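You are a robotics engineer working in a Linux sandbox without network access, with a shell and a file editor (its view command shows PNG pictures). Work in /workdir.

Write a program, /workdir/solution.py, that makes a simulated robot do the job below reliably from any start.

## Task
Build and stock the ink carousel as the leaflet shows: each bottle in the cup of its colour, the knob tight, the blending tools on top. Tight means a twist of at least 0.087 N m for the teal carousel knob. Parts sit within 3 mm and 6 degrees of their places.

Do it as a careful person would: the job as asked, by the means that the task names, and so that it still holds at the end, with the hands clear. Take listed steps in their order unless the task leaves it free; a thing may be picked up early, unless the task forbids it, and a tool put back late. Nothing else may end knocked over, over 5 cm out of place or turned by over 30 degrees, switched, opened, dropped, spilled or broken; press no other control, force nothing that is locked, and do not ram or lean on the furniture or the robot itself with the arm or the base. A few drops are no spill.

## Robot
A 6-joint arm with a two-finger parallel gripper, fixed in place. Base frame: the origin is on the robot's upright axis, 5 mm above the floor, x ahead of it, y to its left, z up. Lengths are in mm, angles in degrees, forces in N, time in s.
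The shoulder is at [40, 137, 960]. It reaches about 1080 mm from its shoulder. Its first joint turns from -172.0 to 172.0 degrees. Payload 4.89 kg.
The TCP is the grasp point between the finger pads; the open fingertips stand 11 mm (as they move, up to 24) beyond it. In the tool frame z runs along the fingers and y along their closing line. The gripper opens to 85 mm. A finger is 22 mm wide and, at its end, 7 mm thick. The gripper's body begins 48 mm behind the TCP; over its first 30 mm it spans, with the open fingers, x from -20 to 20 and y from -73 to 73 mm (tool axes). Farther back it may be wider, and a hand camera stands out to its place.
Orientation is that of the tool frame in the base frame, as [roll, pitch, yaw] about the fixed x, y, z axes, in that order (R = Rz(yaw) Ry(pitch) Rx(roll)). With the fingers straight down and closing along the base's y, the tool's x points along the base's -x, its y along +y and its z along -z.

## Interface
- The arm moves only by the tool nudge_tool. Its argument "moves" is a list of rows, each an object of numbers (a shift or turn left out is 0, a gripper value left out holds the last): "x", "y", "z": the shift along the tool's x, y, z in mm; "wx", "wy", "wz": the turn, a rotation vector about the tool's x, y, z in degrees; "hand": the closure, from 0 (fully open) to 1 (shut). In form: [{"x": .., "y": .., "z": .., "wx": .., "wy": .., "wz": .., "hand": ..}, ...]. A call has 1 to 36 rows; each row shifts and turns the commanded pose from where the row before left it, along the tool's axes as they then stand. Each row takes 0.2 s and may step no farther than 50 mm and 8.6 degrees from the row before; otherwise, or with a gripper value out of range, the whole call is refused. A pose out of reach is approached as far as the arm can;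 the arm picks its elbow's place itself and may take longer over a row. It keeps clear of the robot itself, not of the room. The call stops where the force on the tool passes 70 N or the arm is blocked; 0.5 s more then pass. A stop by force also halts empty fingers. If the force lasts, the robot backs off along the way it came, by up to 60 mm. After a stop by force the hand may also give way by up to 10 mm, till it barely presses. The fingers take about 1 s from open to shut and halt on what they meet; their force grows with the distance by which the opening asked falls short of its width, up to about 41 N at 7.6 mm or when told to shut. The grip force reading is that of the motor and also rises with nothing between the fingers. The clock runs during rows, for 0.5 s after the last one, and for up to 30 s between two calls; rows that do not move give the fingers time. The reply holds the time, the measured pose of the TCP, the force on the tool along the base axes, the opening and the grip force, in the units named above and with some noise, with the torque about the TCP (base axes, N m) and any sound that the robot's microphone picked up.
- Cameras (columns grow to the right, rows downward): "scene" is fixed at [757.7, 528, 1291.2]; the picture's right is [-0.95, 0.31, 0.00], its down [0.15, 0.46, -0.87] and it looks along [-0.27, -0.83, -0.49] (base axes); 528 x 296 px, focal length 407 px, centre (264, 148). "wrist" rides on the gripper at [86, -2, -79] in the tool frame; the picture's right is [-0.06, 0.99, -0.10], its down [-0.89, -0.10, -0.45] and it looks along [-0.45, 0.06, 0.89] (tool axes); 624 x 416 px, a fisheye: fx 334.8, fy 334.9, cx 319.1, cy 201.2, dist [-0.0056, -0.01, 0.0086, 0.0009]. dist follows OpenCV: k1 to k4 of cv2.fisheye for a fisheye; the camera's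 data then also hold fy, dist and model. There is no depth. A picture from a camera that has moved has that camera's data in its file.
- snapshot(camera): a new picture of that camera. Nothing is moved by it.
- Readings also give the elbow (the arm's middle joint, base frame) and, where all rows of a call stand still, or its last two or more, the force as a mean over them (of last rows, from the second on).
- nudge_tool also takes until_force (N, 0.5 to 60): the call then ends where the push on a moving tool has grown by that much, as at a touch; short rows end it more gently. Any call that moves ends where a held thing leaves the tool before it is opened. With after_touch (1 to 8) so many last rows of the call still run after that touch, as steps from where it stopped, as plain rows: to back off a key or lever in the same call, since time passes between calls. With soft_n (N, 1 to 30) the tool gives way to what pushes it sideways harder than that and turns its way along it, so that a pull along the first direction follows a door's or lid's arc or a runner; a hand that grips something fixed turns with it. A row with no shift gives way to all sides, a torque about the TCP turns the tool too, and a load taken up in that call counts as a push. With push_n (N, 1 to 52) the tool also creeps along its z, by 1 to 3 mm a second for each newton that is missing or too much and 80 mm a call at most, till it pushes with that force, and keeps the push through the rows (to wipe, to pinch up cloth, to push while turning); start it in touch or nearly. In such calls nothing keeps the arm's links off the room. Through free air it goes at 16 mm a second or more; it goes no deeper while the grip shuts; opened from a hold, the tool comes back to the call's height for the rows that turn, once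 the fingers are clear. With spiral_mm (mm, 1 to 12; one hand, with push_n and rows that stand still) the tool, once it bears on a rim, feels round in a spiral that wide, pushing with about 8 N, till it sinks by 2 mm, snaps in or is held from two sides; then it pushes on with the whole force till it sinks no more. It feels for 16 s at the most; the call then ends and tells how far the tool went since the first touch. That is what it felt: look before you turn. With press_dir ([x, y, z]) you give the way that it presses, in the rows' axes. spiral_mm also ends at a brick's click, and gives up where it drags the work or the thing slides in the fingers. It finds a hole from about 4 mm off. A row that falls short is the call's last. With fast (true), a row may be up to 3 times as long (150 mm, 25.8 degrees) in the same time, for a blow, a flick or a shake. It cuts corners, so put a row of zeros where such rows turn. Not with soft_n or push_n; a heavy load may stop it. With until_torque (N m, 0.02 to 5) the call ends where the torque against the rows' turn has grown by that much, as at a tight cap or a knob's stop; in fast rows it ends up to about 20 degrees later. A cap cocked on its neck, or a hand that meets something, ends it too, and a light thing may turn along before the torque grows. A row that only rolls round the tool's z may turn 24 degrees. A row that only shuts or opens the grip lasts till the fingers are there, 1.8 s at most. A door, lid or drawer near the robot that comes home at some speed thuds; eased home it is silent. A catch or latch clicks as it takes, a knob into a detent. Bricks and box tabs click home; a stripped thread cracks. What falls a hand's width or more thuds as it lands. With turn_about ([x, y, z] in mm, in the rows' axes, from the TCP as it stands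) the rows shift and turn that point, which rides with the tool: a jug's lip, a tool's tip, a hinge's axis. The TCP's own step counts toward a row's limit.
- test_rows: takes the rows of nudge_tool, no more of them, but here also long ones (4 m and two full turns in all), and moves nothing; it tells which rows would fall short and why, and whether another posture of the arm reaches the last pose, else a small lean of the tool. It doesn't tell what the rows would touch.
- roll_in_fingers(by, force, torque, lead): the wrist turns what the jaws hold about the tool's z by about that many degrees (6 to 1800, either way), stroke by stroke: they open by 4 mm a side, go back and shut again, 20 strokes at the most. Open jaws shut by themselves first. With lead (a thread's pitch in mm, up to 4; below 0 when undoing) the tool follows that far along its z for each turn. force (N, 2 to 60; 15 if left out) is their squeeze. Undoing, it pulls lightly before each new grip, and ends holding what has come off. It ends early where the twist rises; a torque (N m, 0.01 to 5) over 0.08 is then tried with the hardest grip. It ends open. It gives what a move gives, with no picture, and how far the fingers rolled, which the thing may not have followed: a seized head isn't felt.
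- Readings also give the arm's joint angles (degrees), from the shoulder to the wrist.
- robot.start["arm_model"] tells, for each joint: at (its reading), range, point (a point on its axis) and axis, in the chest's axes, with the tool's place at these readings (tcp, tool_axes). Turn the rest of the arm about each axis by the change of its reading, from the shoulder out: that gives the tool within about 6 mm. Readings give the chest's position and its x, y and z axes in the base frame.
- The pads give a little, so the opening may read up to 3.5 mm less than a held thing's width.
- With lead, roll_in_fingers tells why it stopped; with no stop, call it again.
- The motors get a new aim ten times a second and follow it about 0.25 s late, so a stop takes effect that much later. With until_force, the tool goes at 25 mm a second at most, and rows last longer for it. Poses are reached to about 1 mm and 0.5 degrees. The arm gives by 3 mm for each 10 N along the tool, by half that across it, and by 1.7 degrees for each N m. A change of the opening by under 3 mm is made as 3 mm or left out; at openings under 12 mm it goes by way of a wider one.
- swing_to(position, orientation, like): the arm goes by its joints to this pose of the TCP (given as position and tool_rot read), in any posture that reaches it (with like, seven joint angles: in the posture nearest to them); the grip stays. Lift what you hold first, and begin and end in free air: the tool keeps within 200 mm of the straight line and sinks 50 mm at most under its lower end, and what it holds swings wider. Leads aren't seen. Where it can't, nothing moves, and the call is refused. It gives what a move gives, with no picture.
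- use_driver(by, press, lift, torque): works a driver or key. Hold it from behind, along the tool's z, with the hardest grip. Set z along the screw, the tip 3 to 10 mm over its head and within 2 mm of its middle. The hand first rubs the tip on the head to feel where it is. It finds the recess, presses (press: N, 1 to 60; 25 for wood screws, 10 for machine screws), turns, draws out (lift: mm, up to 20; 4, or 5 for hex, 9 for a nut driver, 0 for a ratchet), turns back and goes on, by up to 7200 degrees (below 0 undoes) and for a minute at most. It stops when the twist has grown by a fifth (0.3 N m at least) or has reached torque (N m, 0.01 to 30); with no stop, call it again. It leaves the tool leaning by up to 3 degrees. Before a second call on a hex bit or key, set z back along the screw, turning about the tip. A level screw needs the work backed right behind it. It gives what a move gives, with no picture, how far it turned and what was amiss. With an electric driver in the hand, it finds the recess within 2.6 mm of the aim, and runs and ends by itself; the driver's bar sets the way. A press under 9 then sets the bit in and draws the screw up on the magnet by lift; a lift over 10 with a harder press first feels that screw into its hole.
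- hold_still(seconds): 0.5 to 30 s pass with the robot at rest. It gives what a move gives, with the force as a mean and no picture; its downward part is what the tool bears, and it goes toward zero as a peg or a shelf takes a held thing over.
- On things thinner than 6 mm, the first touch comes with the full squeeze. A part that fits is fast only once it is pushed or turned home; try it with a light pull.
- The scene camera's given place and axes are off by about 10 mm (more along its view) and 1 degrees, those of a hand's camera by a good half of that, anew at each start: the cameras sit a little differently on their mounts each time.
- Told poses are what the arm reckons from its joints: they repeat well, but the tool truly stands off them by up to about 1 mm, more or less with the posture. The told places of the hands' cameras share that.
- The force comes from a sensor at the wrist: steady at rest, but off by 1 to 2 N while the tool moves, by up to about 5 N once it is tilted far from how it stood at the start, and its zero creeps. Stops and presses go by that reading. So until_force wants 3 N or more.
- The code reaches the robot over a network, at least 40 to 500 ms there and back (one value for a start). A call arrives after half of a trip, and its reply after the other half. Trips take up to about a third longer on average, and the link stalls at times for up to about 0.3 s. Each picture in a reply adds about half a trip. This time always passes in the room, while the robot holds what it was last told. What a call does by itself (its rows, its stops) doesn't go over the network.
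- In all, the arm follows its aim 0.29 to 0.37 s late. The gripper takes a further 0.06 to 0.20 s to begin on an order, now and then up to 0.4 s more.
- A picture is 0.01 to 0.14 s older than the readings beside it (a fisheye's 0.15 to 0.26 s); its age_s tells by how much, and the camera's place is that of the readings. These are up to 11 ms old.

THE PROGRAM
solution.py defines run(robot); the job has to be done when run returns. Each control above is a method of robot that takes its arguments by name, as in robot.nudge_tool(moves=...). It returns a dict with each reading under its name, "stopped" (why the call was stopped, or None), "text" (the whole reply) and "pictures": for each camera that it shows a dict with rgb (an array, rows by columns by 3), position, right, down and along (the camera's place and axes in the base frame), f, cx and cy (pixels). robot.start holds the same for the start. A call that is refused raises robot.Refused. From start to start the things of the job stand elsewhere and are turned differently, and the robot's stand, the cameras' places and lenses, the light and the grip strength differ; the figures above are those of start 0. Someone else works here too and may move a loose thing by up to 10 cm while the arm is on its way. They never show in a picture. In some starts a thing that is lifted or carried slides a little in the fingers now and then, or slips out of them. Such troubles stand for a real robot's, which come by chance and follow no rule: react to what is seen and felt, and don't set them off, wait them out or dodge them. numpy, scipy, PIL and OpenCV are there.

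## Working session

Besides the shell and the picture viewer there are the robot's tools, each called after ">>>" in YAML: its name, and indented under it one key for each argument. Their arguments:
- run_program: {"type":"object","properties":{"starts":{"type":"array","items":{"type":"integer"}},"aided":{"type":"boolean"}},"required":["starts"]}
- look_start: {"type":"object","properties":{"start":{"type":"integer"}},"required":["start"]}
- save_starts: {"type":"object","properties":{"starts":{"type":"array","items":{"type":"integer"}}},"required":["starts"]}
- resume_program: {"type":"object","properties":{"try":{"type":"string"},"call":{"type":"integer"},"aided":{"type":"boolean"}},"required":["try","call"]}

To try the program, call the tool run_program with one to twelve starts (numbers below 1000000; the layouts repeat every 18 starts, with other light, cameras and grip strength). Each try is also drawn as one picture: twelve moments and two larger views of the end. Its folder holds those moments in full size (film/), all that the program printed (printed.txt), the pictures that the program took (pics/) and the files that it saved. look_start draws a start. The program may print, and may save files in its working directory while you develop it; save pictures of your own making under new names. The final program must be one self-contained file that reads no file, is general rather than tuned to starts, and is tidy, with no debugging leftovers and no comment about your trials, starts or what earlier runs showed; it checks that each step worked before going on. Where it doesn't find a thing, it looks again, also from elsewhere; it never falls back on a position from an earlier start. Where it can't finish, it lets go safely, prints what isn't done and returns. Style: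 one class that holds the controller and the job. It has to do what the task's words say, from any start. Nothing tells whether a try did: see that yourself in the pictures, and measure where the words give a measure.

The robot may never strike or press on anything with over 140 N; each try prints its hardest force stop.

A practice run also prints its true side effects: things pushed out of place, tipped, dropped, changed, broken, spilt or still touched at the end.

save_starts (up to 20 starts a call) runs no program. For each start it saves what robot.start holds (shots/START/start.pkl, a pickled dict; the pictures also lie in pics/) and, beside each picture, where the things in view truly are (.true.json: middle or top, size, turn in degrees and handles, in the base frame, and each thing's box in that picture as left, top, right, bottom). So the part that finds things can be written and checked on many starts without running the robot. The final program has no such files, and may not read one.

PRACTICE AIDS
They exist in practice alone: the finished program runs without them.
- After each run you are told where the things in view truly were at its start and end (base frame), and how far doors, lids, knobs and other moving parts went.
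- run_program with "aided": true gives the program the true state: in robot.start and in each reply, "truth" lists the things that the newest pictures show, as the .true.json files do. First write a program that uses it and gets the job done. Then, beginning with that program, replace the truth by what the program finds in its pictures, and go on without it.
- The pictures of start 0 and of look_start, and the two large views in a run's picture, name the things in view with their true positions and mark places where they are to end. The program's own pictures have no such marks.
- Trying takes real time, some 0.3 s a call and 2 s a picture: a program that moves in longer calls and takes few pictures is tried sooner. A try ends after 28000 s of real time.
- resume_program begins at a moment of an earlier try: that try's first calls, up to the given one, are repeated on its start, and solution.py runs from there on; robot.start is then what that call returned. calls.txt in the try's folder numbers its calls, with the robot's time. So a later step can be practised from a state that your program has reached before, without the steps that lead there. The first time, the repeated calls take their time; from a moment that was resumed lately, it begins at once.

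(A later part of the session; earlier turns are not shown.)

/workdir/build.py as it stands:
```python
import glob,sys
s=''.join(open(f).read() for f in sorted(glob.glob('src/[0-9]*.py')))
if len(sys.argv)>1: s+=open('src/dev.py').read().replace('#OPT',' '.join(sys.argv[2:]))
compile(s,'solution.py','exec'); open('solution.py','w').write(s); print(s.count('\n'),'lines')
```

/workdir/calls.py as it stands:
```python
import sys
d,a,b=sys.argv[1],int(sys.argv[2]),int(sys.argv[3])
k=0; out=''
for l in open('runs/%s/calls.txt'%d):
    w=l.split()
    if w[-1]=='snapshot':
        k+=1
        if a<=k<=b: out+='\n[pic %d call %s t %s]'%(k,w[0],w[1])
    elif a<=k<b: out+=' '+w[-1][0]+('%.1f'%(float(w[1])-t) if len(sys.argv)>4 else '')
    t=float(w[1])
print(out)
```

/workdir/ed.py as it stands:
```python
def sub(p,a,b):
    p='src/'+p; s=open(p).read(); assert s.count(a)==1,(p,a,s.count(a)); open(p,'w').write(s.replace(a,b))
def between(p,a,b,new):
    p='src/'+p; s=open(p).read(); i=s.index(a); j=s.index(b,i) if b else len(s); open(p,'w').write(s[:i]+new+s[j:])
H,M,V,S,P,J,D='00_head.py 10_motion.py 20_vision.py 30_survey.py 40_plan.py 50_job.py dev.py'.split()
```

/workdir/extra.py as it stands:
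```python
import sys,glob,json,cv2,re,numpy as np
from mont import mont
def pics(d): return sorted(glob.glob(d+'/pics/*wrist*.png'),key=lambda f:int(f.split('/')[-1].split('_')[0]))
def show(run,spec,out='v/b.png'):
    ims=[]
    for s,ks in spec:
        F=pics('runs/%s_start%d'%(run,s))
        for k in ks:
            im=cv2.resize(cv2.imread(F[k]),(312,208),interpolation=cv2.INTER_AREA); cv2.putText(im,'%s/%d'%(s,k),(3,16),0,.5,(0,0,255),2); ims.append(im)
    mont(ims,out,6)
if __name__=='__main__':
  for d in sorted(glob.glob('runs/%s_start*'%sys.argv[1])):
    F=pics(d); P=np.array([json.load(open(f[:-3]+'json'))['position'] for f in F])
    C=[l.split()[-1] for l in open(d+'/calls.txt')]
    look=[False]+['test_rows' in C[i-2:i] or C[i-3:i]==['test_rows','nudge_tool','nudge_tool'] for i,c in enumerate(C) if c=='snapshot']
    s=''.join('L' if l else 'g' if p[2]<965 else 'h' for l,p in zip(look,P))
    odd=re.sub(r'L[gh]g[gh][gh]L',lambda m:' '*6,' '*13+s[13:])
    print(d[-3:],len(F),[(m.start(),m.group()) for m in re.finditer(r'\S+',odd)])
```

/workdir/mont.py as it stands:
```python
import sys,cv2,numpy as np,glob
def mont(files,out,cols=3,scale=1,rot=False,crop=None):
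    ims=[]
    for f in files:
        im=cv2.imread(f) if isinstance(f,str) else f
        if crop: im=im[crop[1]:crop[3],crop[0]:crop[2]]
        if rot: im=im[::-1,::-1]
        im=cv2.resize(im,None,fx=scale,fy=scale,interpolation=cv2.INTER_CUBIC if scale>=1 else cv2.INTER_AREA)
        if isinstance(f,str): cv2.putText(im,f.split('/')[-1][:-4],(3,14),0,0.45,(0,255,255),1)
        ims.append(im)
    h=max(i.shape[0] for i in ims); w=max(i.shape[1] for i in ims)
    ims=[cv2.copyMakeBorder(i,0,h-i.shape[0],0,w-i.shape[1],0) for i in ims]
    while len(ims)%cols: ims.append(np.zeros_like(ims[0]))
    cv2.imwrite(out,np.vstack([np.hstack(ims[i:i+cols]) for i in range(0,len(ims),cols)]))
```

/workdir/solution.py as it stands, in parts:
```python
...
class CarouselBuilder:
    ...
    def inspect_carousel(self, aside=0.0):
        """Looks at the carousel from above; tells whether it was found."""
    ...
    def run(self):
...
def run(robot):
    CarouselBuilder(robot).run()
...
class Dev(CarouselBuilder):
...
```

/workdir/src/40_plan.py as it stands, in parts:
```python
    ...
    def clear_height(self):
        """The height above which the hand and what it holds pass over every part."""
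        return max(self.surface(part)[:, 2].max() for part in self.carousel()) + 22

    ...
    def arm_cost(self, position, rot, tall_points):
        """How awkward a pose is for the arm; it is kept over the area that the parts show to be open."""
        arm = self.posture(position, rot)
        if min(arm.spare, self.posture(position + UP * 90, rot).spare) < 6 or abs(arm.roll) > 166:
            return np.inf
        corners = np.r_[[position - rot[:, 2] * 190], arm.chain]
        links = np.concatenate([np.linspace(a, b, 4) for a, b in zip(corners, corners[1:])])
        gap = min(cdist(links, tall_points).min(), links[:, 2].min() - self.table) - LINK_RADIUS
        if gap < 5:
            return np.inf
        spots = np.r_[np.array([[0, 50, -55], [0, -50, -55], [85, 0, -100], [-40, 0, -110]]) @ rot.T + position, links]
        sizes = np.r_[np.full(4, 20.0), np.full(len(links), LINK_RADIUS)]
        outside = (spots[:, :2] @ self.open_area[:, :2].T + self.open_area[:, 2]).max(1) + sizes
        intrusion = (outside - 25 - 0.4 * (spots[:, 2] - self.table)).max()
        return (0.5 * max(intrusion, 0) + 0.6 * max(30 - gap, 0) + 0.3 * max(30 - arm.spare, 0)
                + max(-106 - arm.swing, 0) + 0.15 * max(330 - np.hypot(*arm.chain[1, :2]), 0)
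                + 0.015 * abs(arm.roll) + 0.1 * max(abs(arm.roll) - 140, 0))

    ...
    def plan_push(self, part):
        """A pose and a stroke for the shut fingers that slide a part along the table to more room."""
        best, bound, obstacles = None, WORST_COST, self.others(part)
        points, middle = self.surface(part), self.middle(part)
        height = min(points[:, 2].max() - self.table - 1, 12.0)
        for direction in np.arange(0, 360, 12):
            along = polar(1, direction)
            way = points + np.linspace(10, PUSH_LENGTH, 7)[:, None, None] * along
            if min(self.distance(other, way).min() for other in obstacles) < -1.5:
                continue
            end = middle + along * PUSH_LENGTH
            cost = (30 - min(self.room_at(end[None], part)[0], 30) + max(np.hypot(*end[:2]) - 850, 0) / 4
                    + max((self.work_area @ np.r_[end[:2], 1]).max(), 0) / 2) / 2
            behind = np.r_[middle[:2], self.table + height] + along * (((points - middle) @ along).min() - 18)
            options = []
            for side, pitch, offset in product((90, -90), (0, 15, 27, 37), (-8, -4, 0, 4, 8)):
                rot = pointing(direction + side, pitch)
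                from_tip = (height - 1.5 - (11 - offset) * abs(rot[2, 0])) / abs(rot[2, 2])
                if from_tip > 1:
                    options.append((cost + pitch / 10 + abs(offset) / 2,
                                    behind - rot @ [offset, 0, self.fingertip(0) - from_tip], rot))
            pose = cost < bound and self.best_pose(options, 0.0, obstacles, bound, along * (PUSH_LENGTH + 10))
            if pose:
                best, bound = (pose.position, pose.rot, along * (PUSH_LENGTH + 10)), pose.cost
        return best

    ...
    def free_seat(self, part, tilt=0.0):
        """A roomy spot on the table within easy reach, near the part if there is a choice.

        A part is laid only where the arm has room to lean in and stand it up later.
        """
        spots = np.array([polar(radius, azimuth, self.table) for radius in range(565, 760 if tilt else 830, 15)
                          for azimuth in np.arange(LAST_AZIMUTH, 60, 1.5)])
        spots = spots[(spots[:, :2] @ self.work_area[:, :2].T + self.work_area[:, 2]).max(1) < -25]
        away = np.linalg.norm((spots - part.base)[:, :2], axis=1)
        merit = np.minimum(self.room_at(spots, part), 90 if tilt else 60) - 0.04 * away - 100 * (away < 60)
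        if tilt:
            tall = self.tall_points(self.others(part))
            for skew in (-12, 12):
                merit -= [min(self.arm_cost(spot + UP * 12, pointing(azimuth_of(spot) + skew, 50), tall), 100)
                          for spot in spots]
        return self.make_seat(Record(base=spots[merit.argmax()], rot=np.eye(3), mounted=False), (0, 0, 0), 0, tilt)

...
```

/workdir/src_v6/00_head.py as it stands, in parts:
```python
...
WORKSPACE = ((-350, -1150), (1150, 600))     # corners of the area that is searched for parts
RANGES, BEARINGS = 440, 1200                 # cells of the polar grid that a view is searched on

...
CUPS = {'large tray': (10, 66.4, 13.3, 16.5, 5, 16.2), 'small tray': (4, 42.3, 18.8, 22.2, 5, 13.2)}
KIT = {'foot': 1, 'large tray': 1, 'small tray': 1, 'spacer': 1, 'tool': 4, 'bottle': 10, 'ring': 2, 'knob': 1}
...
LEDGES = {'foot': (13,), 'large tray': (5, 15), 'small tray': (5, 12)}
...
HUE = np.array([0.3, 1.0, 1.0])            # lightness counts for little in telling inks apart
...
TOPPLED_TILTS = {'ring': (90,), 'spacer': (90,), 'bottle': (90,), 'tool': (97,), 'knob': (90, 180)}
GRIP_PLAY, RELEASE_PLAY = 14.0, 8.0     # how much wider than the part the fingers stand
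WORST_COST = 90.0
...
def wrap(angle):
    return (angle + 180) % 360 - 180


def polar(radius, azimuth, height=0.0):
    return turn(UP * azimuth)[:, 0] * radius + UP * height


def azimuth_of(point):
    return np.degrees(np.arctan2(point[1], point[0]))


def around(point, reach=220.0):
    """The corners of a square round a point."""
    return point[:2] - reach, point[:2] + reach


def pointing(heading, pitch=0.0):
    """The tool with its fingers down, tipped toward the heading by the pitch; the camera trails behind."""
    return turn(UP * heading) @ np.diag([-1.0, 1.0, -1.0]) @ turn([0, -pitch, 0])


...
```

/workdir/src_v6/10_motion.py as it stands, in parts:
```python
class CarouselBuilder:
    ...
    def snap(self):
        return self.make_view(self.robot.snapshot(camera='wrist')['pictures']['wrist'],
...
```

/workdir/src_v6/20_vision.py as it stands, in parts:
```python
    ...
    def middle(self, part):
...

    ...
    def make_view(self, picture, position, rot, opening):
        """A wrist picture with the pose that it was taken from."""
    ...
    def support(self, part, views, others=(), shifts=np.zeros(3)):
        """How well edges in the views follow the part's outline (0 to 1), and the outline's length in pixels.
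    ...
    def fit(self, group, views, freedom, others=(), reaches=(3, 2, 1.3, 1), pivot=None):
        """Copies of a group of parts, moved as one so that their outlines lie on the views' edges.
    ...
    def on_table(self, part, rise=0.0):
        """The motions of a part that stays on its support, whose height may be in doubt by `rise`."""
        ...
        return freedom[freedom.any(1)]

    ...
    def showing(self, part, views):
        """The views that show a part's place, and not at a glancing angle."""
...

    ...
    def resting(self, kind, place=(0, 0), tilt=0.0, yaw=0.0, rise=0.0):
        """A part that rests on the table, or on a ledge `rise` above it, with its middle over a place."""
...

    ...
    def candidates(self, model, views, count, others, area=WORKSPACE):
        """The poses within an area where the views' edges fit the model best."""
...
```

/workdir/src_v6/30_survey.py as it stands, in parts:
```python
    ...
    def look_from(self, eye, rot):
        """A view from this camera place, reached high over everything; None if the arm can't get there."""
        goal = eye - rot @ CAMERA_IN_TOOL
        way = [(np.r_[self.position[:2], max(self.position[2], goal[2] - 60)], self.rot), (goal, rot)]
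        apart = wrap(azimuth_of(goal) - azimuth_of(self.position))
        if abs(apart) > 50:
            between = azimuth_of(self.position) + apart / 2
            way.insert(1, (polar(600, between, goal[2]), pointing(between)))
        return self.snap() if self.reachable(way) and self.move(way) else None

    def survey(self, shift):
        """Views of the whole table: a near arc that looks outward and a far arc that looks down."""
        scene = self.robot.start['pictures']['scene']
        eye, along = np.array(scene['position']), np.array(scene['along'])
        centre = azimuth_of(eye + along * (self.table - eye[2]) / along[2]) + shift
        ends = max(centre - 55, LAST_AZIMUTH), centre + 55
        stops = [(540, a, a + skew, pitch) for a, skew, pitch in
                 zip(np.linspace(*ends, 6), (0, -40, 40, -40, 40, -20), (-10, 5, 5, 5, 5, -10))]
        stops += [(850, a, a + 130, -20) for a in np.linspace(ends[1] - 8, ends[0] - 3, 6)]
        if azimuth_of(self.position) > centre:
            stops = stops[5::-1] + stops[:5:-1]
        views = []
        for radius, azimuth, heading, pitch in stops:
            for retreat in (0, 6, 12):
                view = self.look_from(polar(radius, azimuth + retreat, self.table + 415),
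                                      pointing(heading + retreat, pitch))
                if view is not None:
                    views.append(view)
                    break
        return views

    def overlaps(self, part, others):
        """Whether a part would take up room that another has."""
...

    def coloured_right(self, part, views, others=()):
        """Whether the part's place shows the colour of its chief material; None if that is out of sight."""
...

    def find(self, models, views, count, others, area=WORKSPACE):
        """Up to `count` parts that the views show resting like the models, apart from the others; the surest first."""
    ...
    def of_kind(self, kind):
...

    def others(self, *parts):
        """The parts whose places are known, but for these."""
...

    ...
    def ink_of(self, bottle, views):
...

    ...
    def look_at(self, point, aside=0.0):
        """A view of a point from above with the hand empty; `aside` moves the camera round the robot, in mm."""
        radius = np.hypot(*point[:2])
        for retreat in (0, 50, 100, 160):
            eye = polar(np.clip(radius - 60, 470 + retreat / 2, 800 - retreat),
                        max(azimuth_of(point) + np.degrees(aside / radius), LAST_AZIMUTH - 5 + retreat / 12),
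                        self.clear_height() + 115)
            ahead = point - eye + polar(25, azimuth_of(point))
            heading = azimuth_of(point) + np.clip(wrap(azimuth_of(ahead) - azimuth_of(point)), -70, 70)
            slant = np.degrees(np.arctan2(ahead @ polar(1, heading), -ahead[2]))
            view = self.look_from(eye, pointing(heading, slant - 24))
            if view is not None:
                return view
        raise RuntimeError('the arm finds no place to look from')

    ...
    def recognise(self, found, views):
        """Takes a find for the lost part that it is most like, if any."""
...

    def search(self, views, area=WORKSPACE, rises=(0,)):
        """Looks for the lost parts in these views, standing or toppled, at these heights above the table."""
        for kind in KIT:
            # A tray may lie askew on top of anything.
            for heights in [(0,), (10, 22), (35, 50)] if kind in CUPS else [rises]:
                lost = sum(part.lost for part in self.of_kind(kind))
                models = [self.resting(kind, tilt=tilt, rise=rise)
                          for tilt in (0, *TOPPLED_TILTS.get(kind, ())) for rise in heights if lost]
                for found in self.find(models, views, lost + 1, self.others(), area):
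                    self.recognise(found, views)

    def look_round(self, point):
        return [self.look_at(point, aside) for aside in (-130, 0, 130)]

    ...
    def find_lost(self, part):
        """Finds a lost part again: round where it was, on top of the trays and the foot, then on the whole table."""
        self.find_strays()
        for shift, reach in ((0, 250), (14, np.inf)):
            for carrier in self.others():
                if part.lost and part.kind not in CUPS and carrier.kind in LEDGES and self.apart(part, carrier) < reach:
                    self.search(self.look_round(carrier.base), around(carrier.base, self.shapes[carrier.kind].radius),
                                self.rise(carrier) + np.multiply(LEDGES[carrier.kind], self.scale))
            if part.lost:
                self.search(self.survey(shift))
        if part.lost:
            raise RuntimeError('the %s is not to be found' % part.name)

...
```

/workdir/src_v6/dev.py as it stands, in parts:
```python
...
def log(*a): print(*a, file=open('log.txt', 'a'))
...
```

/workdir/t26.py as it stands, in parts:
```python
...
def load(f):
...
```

View /workdir/v/a.png

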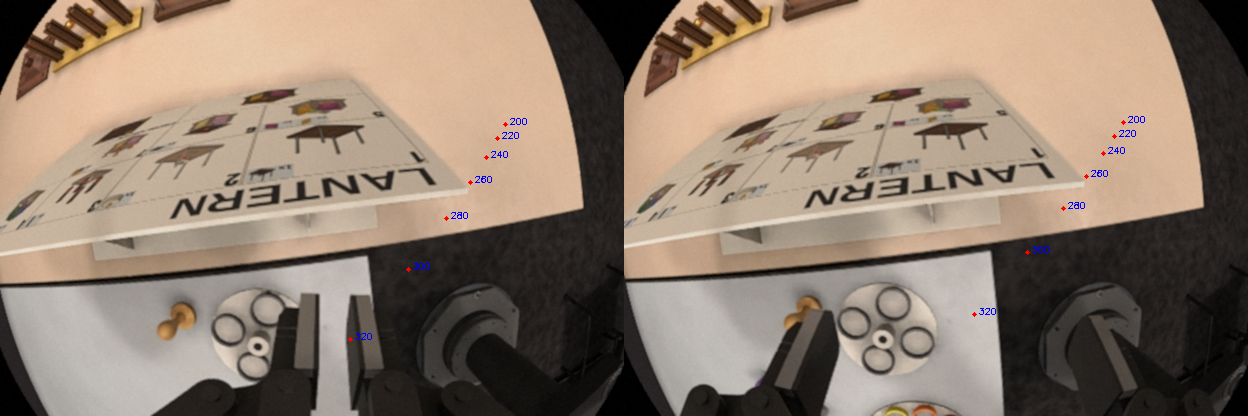

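```bash
cd /workdir && cat > t28.py <<'E'
import pickle,numpy as np,cv2,time
from extra import pics
from t26 import *
b,P=load('runs/039_start142/log.pkl')
F=pics('runs/039_start142')
b.mount,b.table,b.scale,b.parts=P[86]['state']; b.foot=b.of_kind('foot')[0]
def view(k): return b.make_view(dict(P[k],rgb=cv2.imread(F[k+1])[...,::-1].copy()),P[k]['p'],P[k]['R'],P[k]['w'])
g=[p for p in b.parts if p.lost][0]; print(g.name,g.colour)
for ks in ((85,86,87),(88,89,90),(91,92,93)):
    V=[view(k) for k in ks]; print([P[k]['p'] for k in ks])
    for tilt,rise in ((90,0),(90,5),(90,15),(70,2.5),(110,2.5),(50,2.5)):
        m=b.resting('bottle',tilt=tilt,rise=rise); t=time.time()
        C=b.candidates(m,V,10,b.others(),around(np.array([641,-321.]),150))
        rank=[i for i,c in enumerate(C) if np.linalg.norm(b.middle(c)[:2]-[641,-321])<15]
        out=''
        for i in rank[:1]:
            sh=b.showing(C[i],V); p=b.fit([C[i]],sh,np.diag([4.,4,4,10,10,4]) if rise else b.on_table(m),b.others(),(2,1.3,1))[0]
            out='%.2f n%d -> %s tilt %.0f sup %.2f col %s miss %.2f overl %s'%(C[i].merit,len(sh),b.middle(p),np.degrees(np.arccos(p.rot[2,2])),b.support(p,sh,b.others())[0],b.coloured_right(p,sh,b.others()),np.linalg.norm((g.colour-b.ink_of(p,V))*HUE)/.4,b.overlaps(p,b.others()))
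        print(tilt,rise,rank,out,'%.1fs'%(time.time()-t))
E
python build.py; python t28.py
```

```text
1684 lines
grey bottle [-0.4  0.   0. ]
[array([ 576.1, -375.5,  974.3]), array([ 625.6, -340.2,  960.5]), array([ 628.6, -280.6,  975. ])]
90 0 []  1.9s
90 5 [5] 0.18 n3 -> [ 643.6 -319.1  746.8] tilt 85 sup 0.33 col True miss 0.11 overl False 1.8s
90 15 [4] 0.20 n3 -> [ 641.2 -321.6  756.5] tilt 72 sup 0.50 col True miss 0.09 overl False 1.6s
70 2.5 [0] 0.26 n3 -> [ 641.4 -320.8  755.7] tilt 68 sup 0.51 col True miss 0.11 overl False 1.6s
110 2.5 []  1.5s
50 2.5 []  1.5s
[array([ 614.4, -248.7,  974.4]), array([ 654.5, -204.9,  960.2]), array([ 646.2, -146.8,  975. ])]
90 0 [2] 0.18 n3 -> [ 639.2 -318.6  742.7] tilt 90 sup 0.23 col True miss 0.07 overl False 1.9s
90 5 [5] 0.18 n3 -> [ 641.4 -307.8  749.5] tilt 94 sup 0.24 col False miss 0.06 overl True 1.7s
90 15 []  1.7s
70 2.5 [0] 0.24 n3 -> [ 641.2 -320.6  755.3] tilt 68 sup 0.50 col True miss 0.03 overl False 2.7s
110 2.5 [1, 9] 0.24 n3 -> [ 636.5 -333.3  750. ] tilt 109 sup 0.31 col False miss 0.06 overl False 2.8s
50 2.5 [2] 0.24 n3 -> [ 633.7 -322.3  767.8] tilt 48 sup 0.22 col False miss 0.04 overl False 2.7s
[array([ 616.5, -246.3,  977.8]), array([ 657. , -206. ,  961.6]), array([ 647.6, -148.6,  977.9])]
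90 0 [1] 0.19 n3 -> [ 639.  -318.5  742.7] tilt 90 sup 0.26 col True miss 0.08 overl False 3.0s
90 5 [2] 0.19 n3 -> [ 637.7 -312.5  747.8] tilt 91 sup 0.22 col None miss 0.07 overl False 2.8s
90 15 [6, 7] 0.18 n3 -> [ 637.3 -308.4  757.7] tilt 88 sup 0.17 col False miss 0.09 overl True 2.8s
70 2.5 [0] 0.25 n3 -> [ 641.2 -320.5  755.4] tilt 68 sup 0.50 col True miss 0.04 overl False 1.6s
110 2.5 [0] 0.24 n3 -> [ 636.6 -332.7  750.3] tilt 108 sup 0.33 col False miss 0.06 overl False 1.7s
50 2.5 [1, 7] 0.24 n3 -> [ 632.4 -322.6  766.1] tilt 50 sup 0.21 col False miss 0.03 overl False 1.6s
```

```bash
cd /workdir && python - <<'E'
from ed import *
sub(H,'''GRIP_PLAY, RELEASE_PLAY =''','''LEANING_TILTS = {'ring': (33,), 'spacer': (65,), 'bottle': (68, 112), 'tool': (75, 118)}
GRIP_PLAY, RELEASE_PLAY =''')
sub(H,'''RANGES, BEARINGS = 440, 1200 ''','''STRAY = 170.0                                # how far a part may get from the area that the parts stood on
RANGES, BEARINGS = 440, 1200 ''')
sub(H,'''def pointing(heading, pitch=0.0):''','''def outside(area, points):
    """How far points lie outside an area that is given by its half planes."""
    return (points[..., :2] @ area[:, :2].T + area[:, 2]).max(-1)


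def pointing(heading, pitch=0.0):''')
sub(P,'''        outside = (spots[:, :2] @ self.open_area[:, :2].T + self.open_area[:, 2]).max(1) + sizes
        intrusion = (outside - 25 - 0.4 * (spots[:, 2] - self.table)).max()
''','''        intrusion = (outside(self.open_area, spots) + sizes - 25 - 0.4 * (spots[:, 2] - self.table)).max()
''')
sub(P,'''max((self.work_area @ np.r_[end[:2], 1]).max(), 0)''','''max(outside(self.work_area, end), 0)''')
sub(P,'''spots[(spots[:, :2] @ self.work_area[:, :2].T + self.work_area[:, 2]).max(1) < -25]''','''spots[outside(self.work_area, spots) < -25]''')
between(S,'''    def search(self''','''    def look_round(''','''    def search(self, views, area=WORKSPACE, ledges=()):
        """Looks for the lost parts in these views: on the table, or else on or against ledges of these heights."""
        for kind in KIT:
            # A tray may lie askew on top of anything.
            for heights in [(0,), (10, 22), (35, 50)] if kind in CUPS else [ledges or (0,)]:
                lost = sum(part.lost for part in self.of_kind(kind))
                poses = list(product((0, *TOPPLED_TILTS.get(kind, ())), heights))
                poses += [(tilt, 3) for tilt in LEANING_TILTS.get(kind, ()) if ledges]
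                models = [self.resting(kind, tilt=tilt, rise=rise) for tilt, rise in poses if lost]
                for found in self.find(models, views, lost + 1, self.others(), area):
                    if outside(self.work_area, self.middle(found)) < STRAY:
                        self.recognise(found, views)

''')
sub(S,'''                    self.search(self.look_round(carrier.base), around(carrier.base, self.shapes[carrier.kind].radius),
                                self.rise(carrier) + np.multiply(LEDGES[carrier.kind], self.scale))
''','''                    area = around(carrier.base, self.shapes[carrier.kind].radius * self.scale + 45)
                    ledges = [self.rise(carrier) + height * self.scale for height in LEDGES[carrier.kind]]
                    self.search(self.look_round(carrier.base), area, ledges)
''')
sub(S,'''round where it was, on top of the trays and the foot, then on the whole table."""''','''round where it was, on or against the trays and foot, then anywhere."""''')
between(S,'''        way = [(np.r_[self.position[:2], max(self.position[2], goal[2] - 60)]''','''        return self.snap() if''','''        height = max(self.position[2], goal[2])
        way = [(np.r_[self.position[:2], max(self.position[2], goal[2] - 60)], self.rot)]
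        apart = wrap(azimuth_of(goal) - azimuth_of(self.position))
        if abs(apart) > 50:
            between = azimuth_of(self.position) + apart / 2
            way.append((polar(600, between, height), pointing(between)))
        if height > goal[2] + 30:
            way.append((polar(min(np.hypot(*goal[:2]), 720), azimuth_of(goal), height), rot))
        way.append((goal, rot))
''')
sub(S,'''                        self.clear_height() + 115)
''','''                        self.clear_height() + 115)
            # Tall things may stand beyond the parts.
            eye[2] = np.interp(outside(self.open_area, eye), (30, 130), (eye[2], self.table + SURVEY_HEIGHT))
''')
sub(S,'''self.table + 415)''','''self.table + SURVEY_HEIGHT)''')
sub(H,'''STRAY = 170.0 ''','''SURVEY_HEIGHT = 415.0                        # with the camera this high above the table, the hand clears a leaflet
STRAY = 170.0 ''')
E
python build.py; sed -n 1,20p src/30_survey.py; python calls.py 039_start142 84 87
```

```text
1700 lines
    # ---------------------------------------------------------------- taking stock

    def look_from(self, eye, rot):
        """A view from this camera place, reached high over everything; None if the arm can't get there."""
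        goal = eye - rot @ CAMERA_IN_TOOL
        height = max(self.position[2], goal[2])
        way = [(np.r_[self.position[:2], max(self.position[2], goal[2] - 60)], self.rot)]
        apart = wrap(azimuth_of(goal) - azimuth_of(self.position))
        if abs(apart) > 50:
            between = azimuth_of(self.position) + apart / 2
            way.append((polar(600, between, height), pointing(between)))
        if height > goal[2] + 30:
            way.append((polar(min(np.hypot(*goal[:2]), 720), azimuth_of(goal), height), rot))
        way.append((goal, rot))
        return self.snap() if self.reachable(way) and self.move(way) else None

    def survey(self, shift):
        """Views of the whole table: a near arc that looks outward and a far arc that looks down."""
        scene = self.robot.start['pictures']['scene']
        eye, along = np.array(scene['position']), np.array(scene['along'])

[pic 84 call 360 t 725.0] n t n
[pic 85 call 364 t 729.8] t n
[pic 86 call 367 t 733.9] t n
[pic 87 call 370 t 737.8]
```

```bash
cd /workdir && python - <<'E'
from ed import *
sub(S,'''        height = max(self.position[2], goal[2])
''','''        height = max(min(self.position[2], self.table + SURVEY_HEIGHT - 95), goal[2])
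''')
E
cat > resume_build.py <<'E'
import sys,pickle,base64,subprocess,zlib
subprocess.run(['python','build.py'])
from t26 import load
b,P=load(sys.argv[1]); state=(P[int(sys.argv[2])]['state'],b.work_area,b.open_area)
subprocess.run(['python','build.py','dev'])
open('solution.py','a').write('''
import base64,zlib
STATE=%r
def _build(s):
    (s.mount,s.table,s.scale,s.parts),s.work_area,s.open_area=pickle.loads(zlib.decompress(base64.b64decode(STATE))); s.foot=s.of_kind('foot')[0]
    s.inspect_carousel()
    %s
Dev.build=_build
'''%(base64.b64encode(zlib.compress(pickle.dumps(state))),sys.argv[3]))
E
python resume_build.py runs/039_start142/log.pkl 84 "s.install([p for p in s.parts if p.lost][0]); s.survey(14); s.look_round(s.of_kind('small tray')[0].base); s.look_round(min(s.parts,key=lambda p:azimuth_of(p.base)).base); s.look_round(max(s.parts,key=lambda p:azimuth_of(p.base)).base); s.inspect_carousel()"
```

```text
1700 lines
1805 lines
```

>>> resume_program:
  try: "039_start142"
  call: 364
  aided: true

```text
start 142: the program ran to its end; ended at 917 s after 133 calls; force stops 0; side effects: none; picture: runs/040_start142/film.png
truly, at the start (base frame, mm): carousel foot middle [648.0, -204.0, 822.0], turned 71.0 degrees; large carousel tray middle [550.0, -423.0, 749.0], turned -69.0 degrees; black spacer tube middle [500.0, -259.0, 763.0], turned -19.0 degrees; small carousel tray middle [505.0, -633.0, 745.0], turned -174.0 degrees; brass glide ring middle [775.0, 1.0, 735.0], turned 111.0 degrees; brass glide ring middle [637.0, 121.0, 735.0], turned -34.0 degrees; sealed red ink bottle middle [577.0, 47.0, 769.0], turned 67.0 degrees; sealed orange ink bottle middle [528.0, 1.0, 769.0], turned 64.0 degrees; sealed yellow ink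 bottle middle [627.0, -33.0, 769.0], turned -61.0 degrees; sealed green ink bottle middle [709.0, -412.0, 769.0], turned 120.0 degrees; sealed teal ink bottle middle [709.0, 229.0, 769.0], turned -89.0 degrees; sealed blue ink bottle middle [655.0, -603.0, 769.0], turned -19.0 degrees; sealed purple ink bottle middle [741.0, -609.0, 769.0], turned 39.0 degrees; sealed pink ink bottle middle [699.0, 158.0, 769.0], turned -117.0 degrees; sealed brown ink bottle middle [798.0, -240.0, 769.0], turned 140.0 degrees; sealed grey ink bottle middle [678.0, -532.0, 769.0], turned -61.0 degrees
truly, at the end (base frame, mm): carousel foot middle [648.0, -204.0, 822.0], turned 71.0 degrees; large carousel tray middle [648.0, -203.0, 776.0], turned -54.0 degrees; black spacer tube middle [500.0, -259.0, 763.0], turned -19.0 degrees; small carousel tray middle [505.0, -633.0, 745.0], turned -174.0 degrees; brass glide ring middle [637.0, 121.0, 735.0], turned -34.0 degrees; sealed red ink bottle middle [590.0, -246.0, 801.0], turned 57.0 degrees; sealed orange ink bottle middle [626.0, -270.0, 801.0], turned 100.0 degrees; sealed yellow ink bottle middle [670.0, -271.0, 801.0], turned -143.0 degrees; sealed green ink bottle middle [705.0, -244.0, 801.0], turned 102.0 degrees; sealed teal ink bottle middle [719.0, -203.0, 801.0], turned -124.0 degrees; sealed blue ink bottle middle [704.0, -162.0, 801.0], turned 19.0 degrees; sealed purple ink bottle middle [670.0, -136.0, 801.0], turned 58.0 degrees; sealed pink ink bottle middle [626.0, -135.0, 801.0], turned -159.0 degrees; sealed brown ink bottle middle [798.0, -240.0, 769.0], turned 140.0 degrees; sealed grey ink bottle middle [577.0, -203.0, 801.0], turned -53.0 degrees; wooden blending tool middle [593.0, -702.0, 771.0],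 turned 51.0 degrees
Stopped: 'scene'
Not done, still to be put in place: small tray, spacer, tool, tool, tool, tool, brown bottle, ring, knob
```

```bash
cd /workdir && python calls.py 038_start142 12 91 t | sed 's/\[pic \([0-9]*\) call \([0-9]*\) t [0-9.]*\]/[\1:\2]/; s/ t[0-9.]*//g; s/ n/ /g' | paste -sd' ' | sed 's/\[\(14\|20\|26\|32\|38\|44\|50\|56\|62\|68\|74\|80\|86\):/\n[\1:/g'; python calls.py 038_start142 100 106 t | sed 's/\[pic \([0-9]*\) call \([0-9]*\) t [0-9.]*\]/[\1:\2]/; s/ t[0-9.]*//g; s/ n/ /g' | paste -sd' '; python calls.py 038_start142 129 156 t | sed 's/\[pic \([0-9]*\) call \([0-9]*\) t [0-9.]*\]/[\1:\2]/; s/ t[0-9.]*//g; s/ n/ /g' | paste -sd' ' | sed 's/\[\(135\|141\|147\):/\n[\1:/g'
```

```text
 [12:36] 6.1 [13:39] 2.7 
[14:42] 2.7 7.1 5.1 [15:49] 1.8 1.5 2.4 2.1 [16:54] 2.3 5.8 [17:57] 2.5 [18:59] 1.8 h1.4 8.1 8.1 1.1 1.8 2.9 3.2 [19:69] 2.7 
[20:72] 1.6 3.7 5.2 [21:78] 2.0 1.5 3.2 2.1 [22:83] 2.3 4.4 [23:86] 2.5 [24:88] 1.8 h1.4 2.8 1.5 2.2 4.5 4.8 2.3 2.8 3.1 [25:100] 3.4 
[26:103] 1.7 2.6 5.1 [27:109] 1.8 3.1 2.2 [28:113] 2.3 5.1 [29:116] 8.0 [30:118] 2.0 h1.3 3.1 2.0 2.5 2.0 [31:126] 3.3 
[32:129] 1.7 2.6 4.9 [33:136] 1.8 3.1 2.2 [34:140] 2.3 6.1 [35:143] 8.2 [36:145] 2.0 1.6 1.5 h1.3 3.1 2.0 2.5 2.6 [37:155] 3.4 
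[38:158] 1.9 2.4 4.9 [39:164] 1.8 1.5 1.5 3.4 2.1 [40:170] 2.3 6.0 [41:173] 7.9 [42:175] 2.1 1.6 1.5 h1.3 3.4 2.1 2.6 1.9 [43:185] 3.5 
[44:188] 1.7 2.5 5.2 [45:194] 3.4 2.1 [46:197] 2.3 5.9 [47:200] 8.1 [48:202] 2.2 1.5 h1.3 3.2 1.9 2.6 1.9 [49:211] 2.5 
[50:214] 1.7 2.6 5.1 [51:220] 1.8 1.5 1.6 3.3 2.2 [52:226] 2.3 4.1 [53:229] 8.1 [54:231] 2.3 h1.3 3.0 1.7 2.5 2.8 [55:239] 2.3 
[56:242] 1.7 2.6 4.9 [57:248] 1.8 1.6 1.5 3.3 2.2 [58:254] 2.3 5.1 [59:257] 7.9 [60:259] h2.2 3.1 1.9 2.6 3.8 [61:266] 2.7 
[62:269] 1.8 2.7 5.1 [63:275] 1.7 1.6 1.5 3.3 2.2 [64:281] 2.3 4.8 [65:284] 8.1 [66:286] 2.3 h1.3 3.0 1.7 2.5 2.8 [67:294] 2.7 
[68:297] 1.7 2.5 5.0 [69:303] 1.7 1.6 1.5 3.3 2.2 [70:309] 2.3 4.9 [71:312] 8.0 [72:314] 2.3 1.6 1.5 h1.3 2.9 2.1 2.5 2.0 [73:324] 3.1 
[74:327] 1.9 2.6 5.1 [75:333] 1.8 1.5 1.5 3.2 2.1 [76:339] 2.3 5.3 [77:342] 8.0 [78:344] 2.3 1.6 1.5 h1.3 3.0 1.8 2.5 2.1 [79:354] 2.3 
[80:357] 1.7 2.6 5.2 [81:363] 1.8 3.4 1.9 [82:367] 2.3 4.6 [83:370] 7.9 [84:372] 2.4 h1.3 3.0 1.9 2.6 2.0 [85:380] 2.3 
[86:383] 2.0 3.5 4.9 [87:391] 3.1 2.1 [88:394] 2.3 3.9 [89:397] 2.6 [90:399] 2.1 h1.3 8.1 4.2 1.7 2.3 2.9 [91:408]
 [100:440] 2.0 2.9 4.9 [101:446] 1.7 1.5 1.6 2.3 2.1 [102:452] 2.3 5.1 [103:455] 2.6 [104:457] 2.2 1.5 1.5 h1.4 6.0 1.7 2.2 1.9 [105:467] 3.4 [106:470]
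 [129:654] 1.6 2.6 5.1 [130:660] 3.4 2.1 [131:663] 2.3 3.9 [132:666] 3.9 [133:668] h1.6 2.8 1.8 1.7 2.1 [134:675] 3.2 
[135:678] 1.8 2.5 5.2 [136:684] 1.7 3.2 2.1 [137:688] 2.3 5.8 [138:691] 5.3 [139:693] 2.0 1.5 1.6 h1.3 2.8 1.9 2.0 2.1 [140:703] 3.8 
[141:706] 1.7 2.5 5.2 [142:712] 1.8 1.5 3.1 2.2 [143:717] 2.3 6.1 [144:720] 5.3 [145:722] 2.0 h1.3 2.9 2.0 1.9 2.2 [146:730] 2.2 
[147:733] 1.7 3.4 4.9 [148:739] 3.4 1.9 [149:742] 2.3 4.2 [150:745] 5.3 [151:747] 2.1 1.5 1.6 h1.3 2.6 1.8 1.9 2.1 [152:757] 3.1 [153:760] 3.1 [154:763] 3.2 [155:766] 3.5 3.1
```

```bash
cd /workdir && sed -n 569,572p runs/038_start142/calls.txt; cat > solution.py <<'E'
def run(robot):
    print(robot.start['text'])
    raise RuntimeError('inspection only')
E
```

```text
569 1128.5 s nudge_tool
570 1130.7 s nudge_tool
571 1143.2 s nudge_tool
572 1145.0 s nudge_tool
```

>>> resume_program:
  try: "038_start142"
  call: 571

```text
start 142: the program crashed; ended at 1143 s after 0 calls; force stops 1, the hardest at 70 N; side effects: cr knob is still touched; picture: runs/041_start142/film.png
truly, at the start (base frame, mm): carousel foot middle [648.0, -204.0, 822.0], turned 71.0 degrees; large carousel tray middle [550.0, -423.0, 749.0], turned -69.0 degrees; black spacer tube middle [500.0, -259.0, 763.0], turned -19.0 degrees; small carousel tray middle [505.0, -633.0, 745.0], turned -174.0 degrees; brass glide ring middle [775.0, 1.0, 735.0], turned 111.0 degrees; brass glide ring middle [637.0, 121.0, 735.0], turned -34.0 degrees; sealed red ink bottle middle [577.0, 47.0, 769.0], turned 67.0 degrees; sealed orange ink bottle middle [528.0, 1.0, 769.0], turned 64.0 degrees; sealed yellow ink bottle middle [627.0, -33.0, 769.0], turned -61.0 degrees; sealed green ink bottle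 middle [709.0, -412.0, 769.0], turned 120.0 degrees; sealed teal ink bottle middle [709.0, 229.0, 769.0], turned -89.0 degrees; sealed blue ink bottle middle [655.0, -603.0, 769.0], turned -19.0 degrees; sealed purple ink bottle middle [741.0, -609.0, 769.0], turned 39.0 degrees; sealed pink ink bottle middle [699.0, 158.0, 769.0], turned -117.0 degrees; sealed brown ink bottle middle [798.0, -240.0, 769.0], turned 140.0 degrees; sealed grey ink bottle middle [678.0, -532.0, 769.0], turned -61.0 degrees
truly, at the end (base frame, mm): carousel foot middle [646.0, -201.0, 822.0], turned 71.0 degrees; large carousel tray middle [646.0, -201.0, 776.0], turned -50.0 degrees; black spacer tube middle [646.0, -201.0, 829.0], turned -2.0 degrees; small carousel tray middle [646.0, -201.0, 886.0], turned -120.0 degrees; sealed red ink bottle middle [592.0, -246.0, 801.0], turned 62.0 degrees; sealed orange ink bottle middle [629.0, -269.0, 801.0], turned 102.0 degrees; sealed yellow ink bottle middle [673.0, -267.0, 801.0], turned -138.0 degrees; sealed green ink bottle middle [706.0, -239.0, 801.0], turned 105.0 degrees; sealed teal ink bottle middle [717.0, -197.0, 801.0], turned -122.0 degrees; sealed blue ink bottle middle [701.0, -156.0, 801.0], turned 23.0 degrees; sealed purple ink bottle middle [664.0, -133.0, 801.0], turned 62.0 degrees; sealed pink ink bottle middle [620.0, -136.0, 801.0], turned -141.0 degrees; sealed brown ink bottle middle [587.0, -163.0, 801.0], turned 152.0 degrees; sealed grey ink bottle middle [577.0, -205.0, 801.0], turned -40.0 degrees; wooden blending tool middle [593.0, -702.0, 771.0], turned 51.0 degrees; wooden blending tool middle [726.0, -43.0, 771.0], turned -121.0 degrees
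clock: 1143.2
position: [647.3, -201.3, 932.8]
tool_rot: [179.6, -0.1, -9.6]
force: [2.9, 2.0, 0.0]
torque: [-0.32, -0.22, 0.03]
grip_width: 29.6
grasp_force: 44.2
joint angles: [-31.3, 21.7, 0.0, 95.7, 117.7, 90.3, 158.3]
elbow: [198.0, -76.1, 1354.9]
joints allow a turn about the tool's z of: [10.0, -330.0]
chest position: [0.0, 0.1, 959.9]
chest axes: [[1.0, 0.0, -0.0001], [0.0, 1.0, 0.0], [0.0001, 0.0, 1.0]]
stops so far: 1, the hardest at 70 N
Traceback (most recent call last):
  File "solution.py", line 3, in run
    raise RuntimeError('inspection only')
RuntimeError: inspection only
```

>>> resume_program:
  try: "038_start142"
  call: 430

```text
start 142: the program crashed; ended at 864 s after 0 calls; force stops 1, the hardest at 70 N; side effects: cr ring1 was dropped, not set down; picture: runs/042_start142/film.png
truly, at the start (base frame, mm): carousel foot middle [648.0, -204.0, 822.0], turned 71.0 degrees; large carousel tray middle [550.0, -423.0, 749.0], turned -69.0 degrees; black spacer tube middle [500.0, -259.0, 763.0], turned -19.0 degrees; small carousel tray middle [505.0, -633.0, 745.0], turned -174.0 degrees; brass glide ring middle [775.0, 1.0, 735.0], turned 111.0 degrees; brass glide ring middle [637.0, 121.0, 735.0], turned -34.0 degrees; sealed red ink bottle middle [577.0, 47.0, 769.0], turned 67.0 degrees; sealed orange ink bottle middle [528.0, 1.0, 769.0], turned 64.0 degrees; sealed yellow ink bottle middle [627.0, -33.0, 769.0], turned -61.0 degrees; sealed green ink bottle middle [709.0, -412.0, 769.0], turned 120.0 degrees; sealed teal ink bottle middle [709.0, 229.0, 769.0], turned -89.0 degrees; sealed blue ink bottle middle [655.0, -603.0, 769.0], turned -19.0 degrees; sealed purple ink bottle middle [741.0, -609.0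, 769.0], turned 39.0 degrees; sealed pink ink bottle middle [699.0, 158.0, 769.0], turned -117.0 degrees; sealed brown ink bottle middle [798.0, -240.0, 769.0], turned 140.0 degrees; sealed grey ink bottle middle [678.0, -532.0, 769.0], turned -61.0 degrees
truly, at the end (base frame, mm): carousel foot middle [646.0, -202.0, 822.0], turned 71.0 degrees; large carousel tray middle [646.0, -202.0, 776.0], turned -50.0 degrees; black spacer tube middle [646.0, -202.0, 829.0], turned -2.0 degrees; small carousel tray middle [505.0, -633.0, 745.0], turned -174.0 degrees; brass glide ring middle [637.0, 120.0, 735.0], turned -31.0 degrees; sealed red ink bottle middle [592.0, -246.0, 801.0], turned 62.0 degrees; sealed orange ink bottle middle [629.0, -270.0, 801.0], turned 102.0 degrees; sealed yellow ink bottle middle [673.0, -267.0, 801.0], turned -138.0 degrees; sealed green ink bottle middle [706.0, -239.0, 801.0], turned 105.0 degrees; sealed teal ink bottle middle [718.0, -197.0, 801.0], turned -122.0 degrees; sealed blue ink bottle middle [701.0, -156.0, 801.0], turned 23.0 degrees; sealed purple ink bottle middle [664.0, -133.0, 801.0], turned 62.0 degrees; sealed pink ink bottle middle [620.0, -136.0, 801.0], turned -141.0 degrees; sealed brown ink bottle middle [587.0, -163.0, 801.0], turned 152.0 degrees; sealed grey ink bottle middle [576.0, -206.0, 801.0], turned -40.0 degrees; wooden blending tool middle [593.0, -702.0, 771.0], turned 51.0 degrees
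clock: 864.3
position: [629.5, 66.4, 973.6]
tool_rot: [179.8, 1.2, -118.7]
force: [0.1, 0.4, 0.0]
mean force: [-0.04, 1.01, 0.03]
torque: [-0.05, 0.0, 0.01]
grip_width: 29.1
grasp_force: 0.1
joint angles: [-7.4, 13.2, 0.0, 100.7, 114.1, 88.8, -68.6]
elbow: [157.1, -5.0, 1374.1]
joints allow a turn about the tool's z of: [240.0, -100.0]
chest position: [-0.1, 0.1, 959.9]
chest axes: [[1.0, 0.0, 0.0], [0.0, 1.0, 0.0], [0.0, 0.0, 1.0]]
stops so far: 1, the hardest at 70 N
Traceback (most recent call last):
  File "solution.py", line 3, in run
    raise RuntimeError('inspection only')
RuntimeError: inspection only
```

```bash
cd /workdir && cat > solution.py <<'E'
def run(robot):
    print([l for l in robot.start['text'].split('\n') if 'stop' in l or l.startswith(('position','force','heard'))])
    r=robot.nudge_tool(moves=[{'hand':0.35},{'x':0},{'x':0}])
    r=robot.nudge_tool(moves=[{'z':-20}]*5+[{'x':0}]*5)
    raise SystemExit
E
```

```text
(no output)
```

>>> resume_program:
  try: "038_start142"
  call: 62

```text
start 142: the program ran to its end; ended at 142 s after 2 calls; force stops 0; side effects: none; picture: runs/043_start142/film.png
truly, at the start (base frame, mm): carousel foot middle [648.0, -204.0, 822.0], turned 71.0 degrees; large carousel tray middle [550.0, -423.0, 749.0], turned -69.0 degrees; black spacer tube middle [500.0, -259.0, 763.0], turned -19.0 degrees; small carousel tray middle [505.0, -633.0, 745.0], turned -174.0 degrees; brass glide ring middle [775.0, 1.0, 735.0], turned 111.0 degrees; brass glide ring middle [637.0, 121.0, 735.0], turned -34.0 degrees; sealed red ink bottle middle [577.0, 47.0, 769.0], turned 67.0 degrees; sealed orange ink bottle middle [528.0, 1.0, 769.0], turned 64.0 degrees; sealed yellow ink bottle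 middle [627.0, -33.0, 769.0], turned -61.0 degrees; sealed green ink bottle middle [709.0, -412.0, 769.0], turned 120.0 degrees; sealed teal ink bottle middle [709.0, 229.0, 769.0], turned -89.0 degrees; sealed blue ink bottle middle [655.0, -603.0, 769.0], turned -19.0 degrees; sealed purple ink bottle middle [741.0, -609.0, 769.0], turned 39.0 degrees; sealed pink ink bottle middle [699.0, 158.0, 769.0], turned -117.0 degrees; sealed brown ink bottle middle [798.0, -240.0, 769.0], turned 140.0 degrees; sealed grey ink bottle middle [678.0, -532.0, 769.0], turned -61.0 degrees
truly, at the end (base frame, mm): carousel foot middle [648.0, -204.0, 822.0], turned 71.0 degrees; large carousel tray middle [550.0, -423.0, 749.0], turned -69.0 degrees; black spacer tube middle [500.0, -259.0, 763.0], turned -19.0 degrees; small carousel tray middle [505.0, -633.0, 745.0], turned -174.0 degrees; brass glide ring middle [647.0, -204.0, 752.0], turned -170.0 degrees; brass glide ring middle [637.0, 121.0, 735.0], turned -34.0 degrees; sealed red ink bottle middle [577.0, 47.0, 769.0], turned 67.0 degrees; sealed orange ink bottle middle [528.0, 1.0, 769.0], turned 64.0 degrees; sealed yellow ink bottle middle [627.0, -33.0, 769.0], turned -61.0 degrees; sealed green ink bottle middle [709.0, -412.0, 769.0], turned 120.0 degrees; sealed teal ink bottle middle [709.0, 229.0, 769.0], turned -89.0 degrees; sealed blue ink bottle middle [655.0, -603.0, 769.0], turned -19.0 degrees; sealed purple ink bottle middle [741.0, -609.0, 769.0], turned 39.0 degrees; sealed pink ink bottle middle [699.0, 158.0, 769.0], turned -117.0 degrees; sealed brown ink bottle middle [798.0, -240.0, 769.0], turned 140.0 degrees; sealed grey ink bottle middle [678.0, -532.0, 769.0], turned -61.0 degrees
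['position: [642.7, -199.8, 861.4]', 'force: [1.5, -1.2, 0.4]']
```

>>> resume_program:
  try: "038_start142"
  call: 120

```text
start 142: the program ran to its end; ended at 265 s after 2 calls; force stops 1, the hardest at 70 N; side effects: none; picture: runs/044_start142/film.png
truly, at the start (base frame, mm): carousel foot middle [648.0, -204.0, 822.0], turned 71.0 degrees; large carousel tray middle [550.0, -423.0, 749.0], turned -69.0 degrees; black spacer tube middle [500.0, -259.0, 763.0], turned -19.0 degrees; small carousel tray middle [505.0, -633.0, 745.0], turned -174.0 degrees; brass glide ring middle [775.0, 1.0, 735.0], turned 111.0 degrees; brass glide ring middle [637.0, 121.0, 735.0], turned -34.0 degrees; sealed red ink bottle middle [577.0, 47.0, 769.0], turned 67.0 degrees; sealed orange ink bottle middle [528.0, 1.0, 769.0], turned 64.0 degrees; sealed yellow ink bottle middle [627.0, -33.0, 769.0], turned -61.0 degrees; sealed green ink bottle middle [709.0, -412.0, 769.0], turned 120.0 degrees; sealed teal ink bottle middle [709.0, 229.0, 769.0], turned -89.0 degrees; sealed blue ink bottle middle [655.0, -603.0, 769.0], turned -19.0 degrees; sealed purple ink bottle middle [741.0, -609.0, 769.0], turned 39.0 degrees; sealed pink ink bottle middle [699.0, 158.0, 769.0], turned -117.0 degrees; sealed brown ink bottle middle [798.0, -240.0, 769.0], turned 140.0 degrees; sealed grey ink bottle middle [678.0, -532.0, 769.0], turned -61.0 degrees
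truly, at the end (base frame, mm): carousel foot middle [646.0, -202.0, 822.0], turned 71.0 degrees; large carousel tray middle [646.0, -201.0, 776.0], turned -50.0 degrees; black spacer tube middle [500.0, -259.0, 763.0], turned -19.0 degrees; small carousel tray middle [505.0, -633.0, 745.0], turned -174.0 degrees; brass glide ring middle [637.0, 121.0, 735.0], turned -34.0 degrees; sealed red ink bottle middle [577.0, 47.0, 769.0], turned 67.0 degrees; sealed orange ink bottle middle [528.0, 1.0, 769.0], turned 64.0 degrees; sealed yellow ink bottle middle [627.0, -33.0, 769.0], turned -61.0 degrees; sealed green ink bottle middle [709.0, -412.0, 769.0], turned 120.0 degrees; sealed teal ink bottle middle [709.0, 229.0, 769.0], turned -89.0 degrees; sealed blue ink bottle middle [655.0, -603.0, 769.0], turned -19.0 degrees; sealed purple ink bottle middle [741.0, -609.0, 769.0], turned 39.0 degrees; sealed pink ink bottle middle [619.0, -136.0, 801.0], turned -129.0 degrees; sealed brown ink bottle middle [798.0, -240.0, 769.0], turned 140.0 degrees; sealed grey ink bottle middle [678.0, -532.0, 769.0], turned -61.0 degrees; wooden blending tool middle [593.0, -702.0, 771.0], turned 51.0 degrees
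['position: [619.6, -136.0, 852.9]', 'force: [0.3, 0.5, 0.3]', 'stops so far: 1, the hardest at 70 N']
```

```bash
cd /workdir && cat > solution.py <<'E'
def run(robot):
    print([l[:150] for l in robot.start['text'].split('\n') if 'stop' in l or l.startswith(('position','tool_rot','force','torque','heard','grip'))])
    raise RuntimeError('inspection only')
E
```

```text
(no output)
```

>>> resume_program:
  try: "038_start142"
  call: 94

```text
start 142: the program crashed; ended at 204 s after 0 calls; force stops 0; side effects: cr lower is still touched; picture: runs/045_start142/film.png
truly, at the start (base frame, mm): carousel foot middle [648.0, -204.0, 822.0], turned 71.0 degrees; large carousel tray middle [550.0, -423.0, 749.0], turned -69.0 degrees; black spacer tube middle [500.0, -259.0, 763.0], turned -19.0 degrees; small carousel tray middle [505.0, -633.0, 745.0], turned -174.0 degrees; brass glide ring middle [775.0, 1.0, 735.0], turned 111.0 degrees; brass glide ring middle [637.0, 121.0, 735.0], turned -34.0 degrees; sealed red ink bottle middle [577.0, 47.0, 769.0], turned 67.0 degrees; sealed orange ink bottle middle [528.0, 1.0, 769.0], turned 64.0 degrees; sealed yellow ink bottle middle [627.0, -33.0, 769.0], turned -61.0 degrees; sealed green ink bottle middle [709.0, -412.0, 769.0], turned 120.0 degrees; sealed teal ink bottle middle [709.0, 229.0, 769.0], turned -89.0 degrees; sealed blue ink bottle middle [655.0, -603.0, 769.0], turned -19.0 degrees; sealed purple ink bottle middle [741.0, -609.0, 769.0], turned 39.0 degrees; sealed pink ink bottle middle [699.0, 158.0, 769.0], turned -117.0 degrees; sealed brown ink bottle middle [798.0, -240.0, 769.0], turned 140.0 degrees; sealed grey ink bottle middle [678.0, -532.0, 769.0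], turned -61.0 degrees
truly, at the end (base frame, mm): carousel foot middle [648.0, -204.0, 822.0], turned 71.0 degrees; large carousel tray middle [648.0, -204.0, 844.0], turned -50.0 degrees; black spacer tube middle [500.0, -259.0, 763.0], turned -19.0 degrees; small carousel tray middle [505.0, -633.0, 745.0], turned -174.0 degrees; brass glide ring middle [648.0, -204.0, 752.0], turned -172.0 degrees; brass glide ring middle [637.0, 121.0, 735.0], turned -34.0 degrees; sealed red ink bottle middle [577.0, 47.0, 769.0], turned 67.0 degrees; sealed orange ink bottle middle [528.0, 1.0, 769.0], turned 64.0 degrees; sealed yellow ink bottle middle [627.0, -33.0, 769.0], turned -61.0 degrees; sealed teal ink bottle middle [709.0, 229.0, 769.0], turned -89.0 degrees; sealed blue ink bottle middle [655.0, -603.0, 769.0], turned -19.0 degrees; sealed purple ink bottle middle [741.0, -609.0, 769.0], turned 39.0 degrees; sealed pink ink bottle middle [699.0, 158.0, 769.0], turned -117.0 degrees; sealed brown ink bottle middle [798.0, -240.0, 769.0], turned 140.0 degrees; sealed grey ink bottle middle [678.0, -532.0, 769.0], turned -61.0 degrees; wooden blending tool middle [593.0, -702.0, 771.0], turned 51.0 degrees
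['position: [639.9, -198.4, 864.5]', 'tool_rot: [-179.7, 36.9, 144.2]', 'force: [0.8, 0.0, -1.0]', 'torque: [0.17, 0.24, 0.02]', 'grip_width: 26.9', "stopped in row 18: the force on the tool changed by as much as was asked; the commanded pose now lies on the row's line, as far along as the tool got"]
Traceback (most recent call last):
  File "solution.py", line 3, in run
    raise RuntimeError('inspection only')
RuntimeError: inspection only
```

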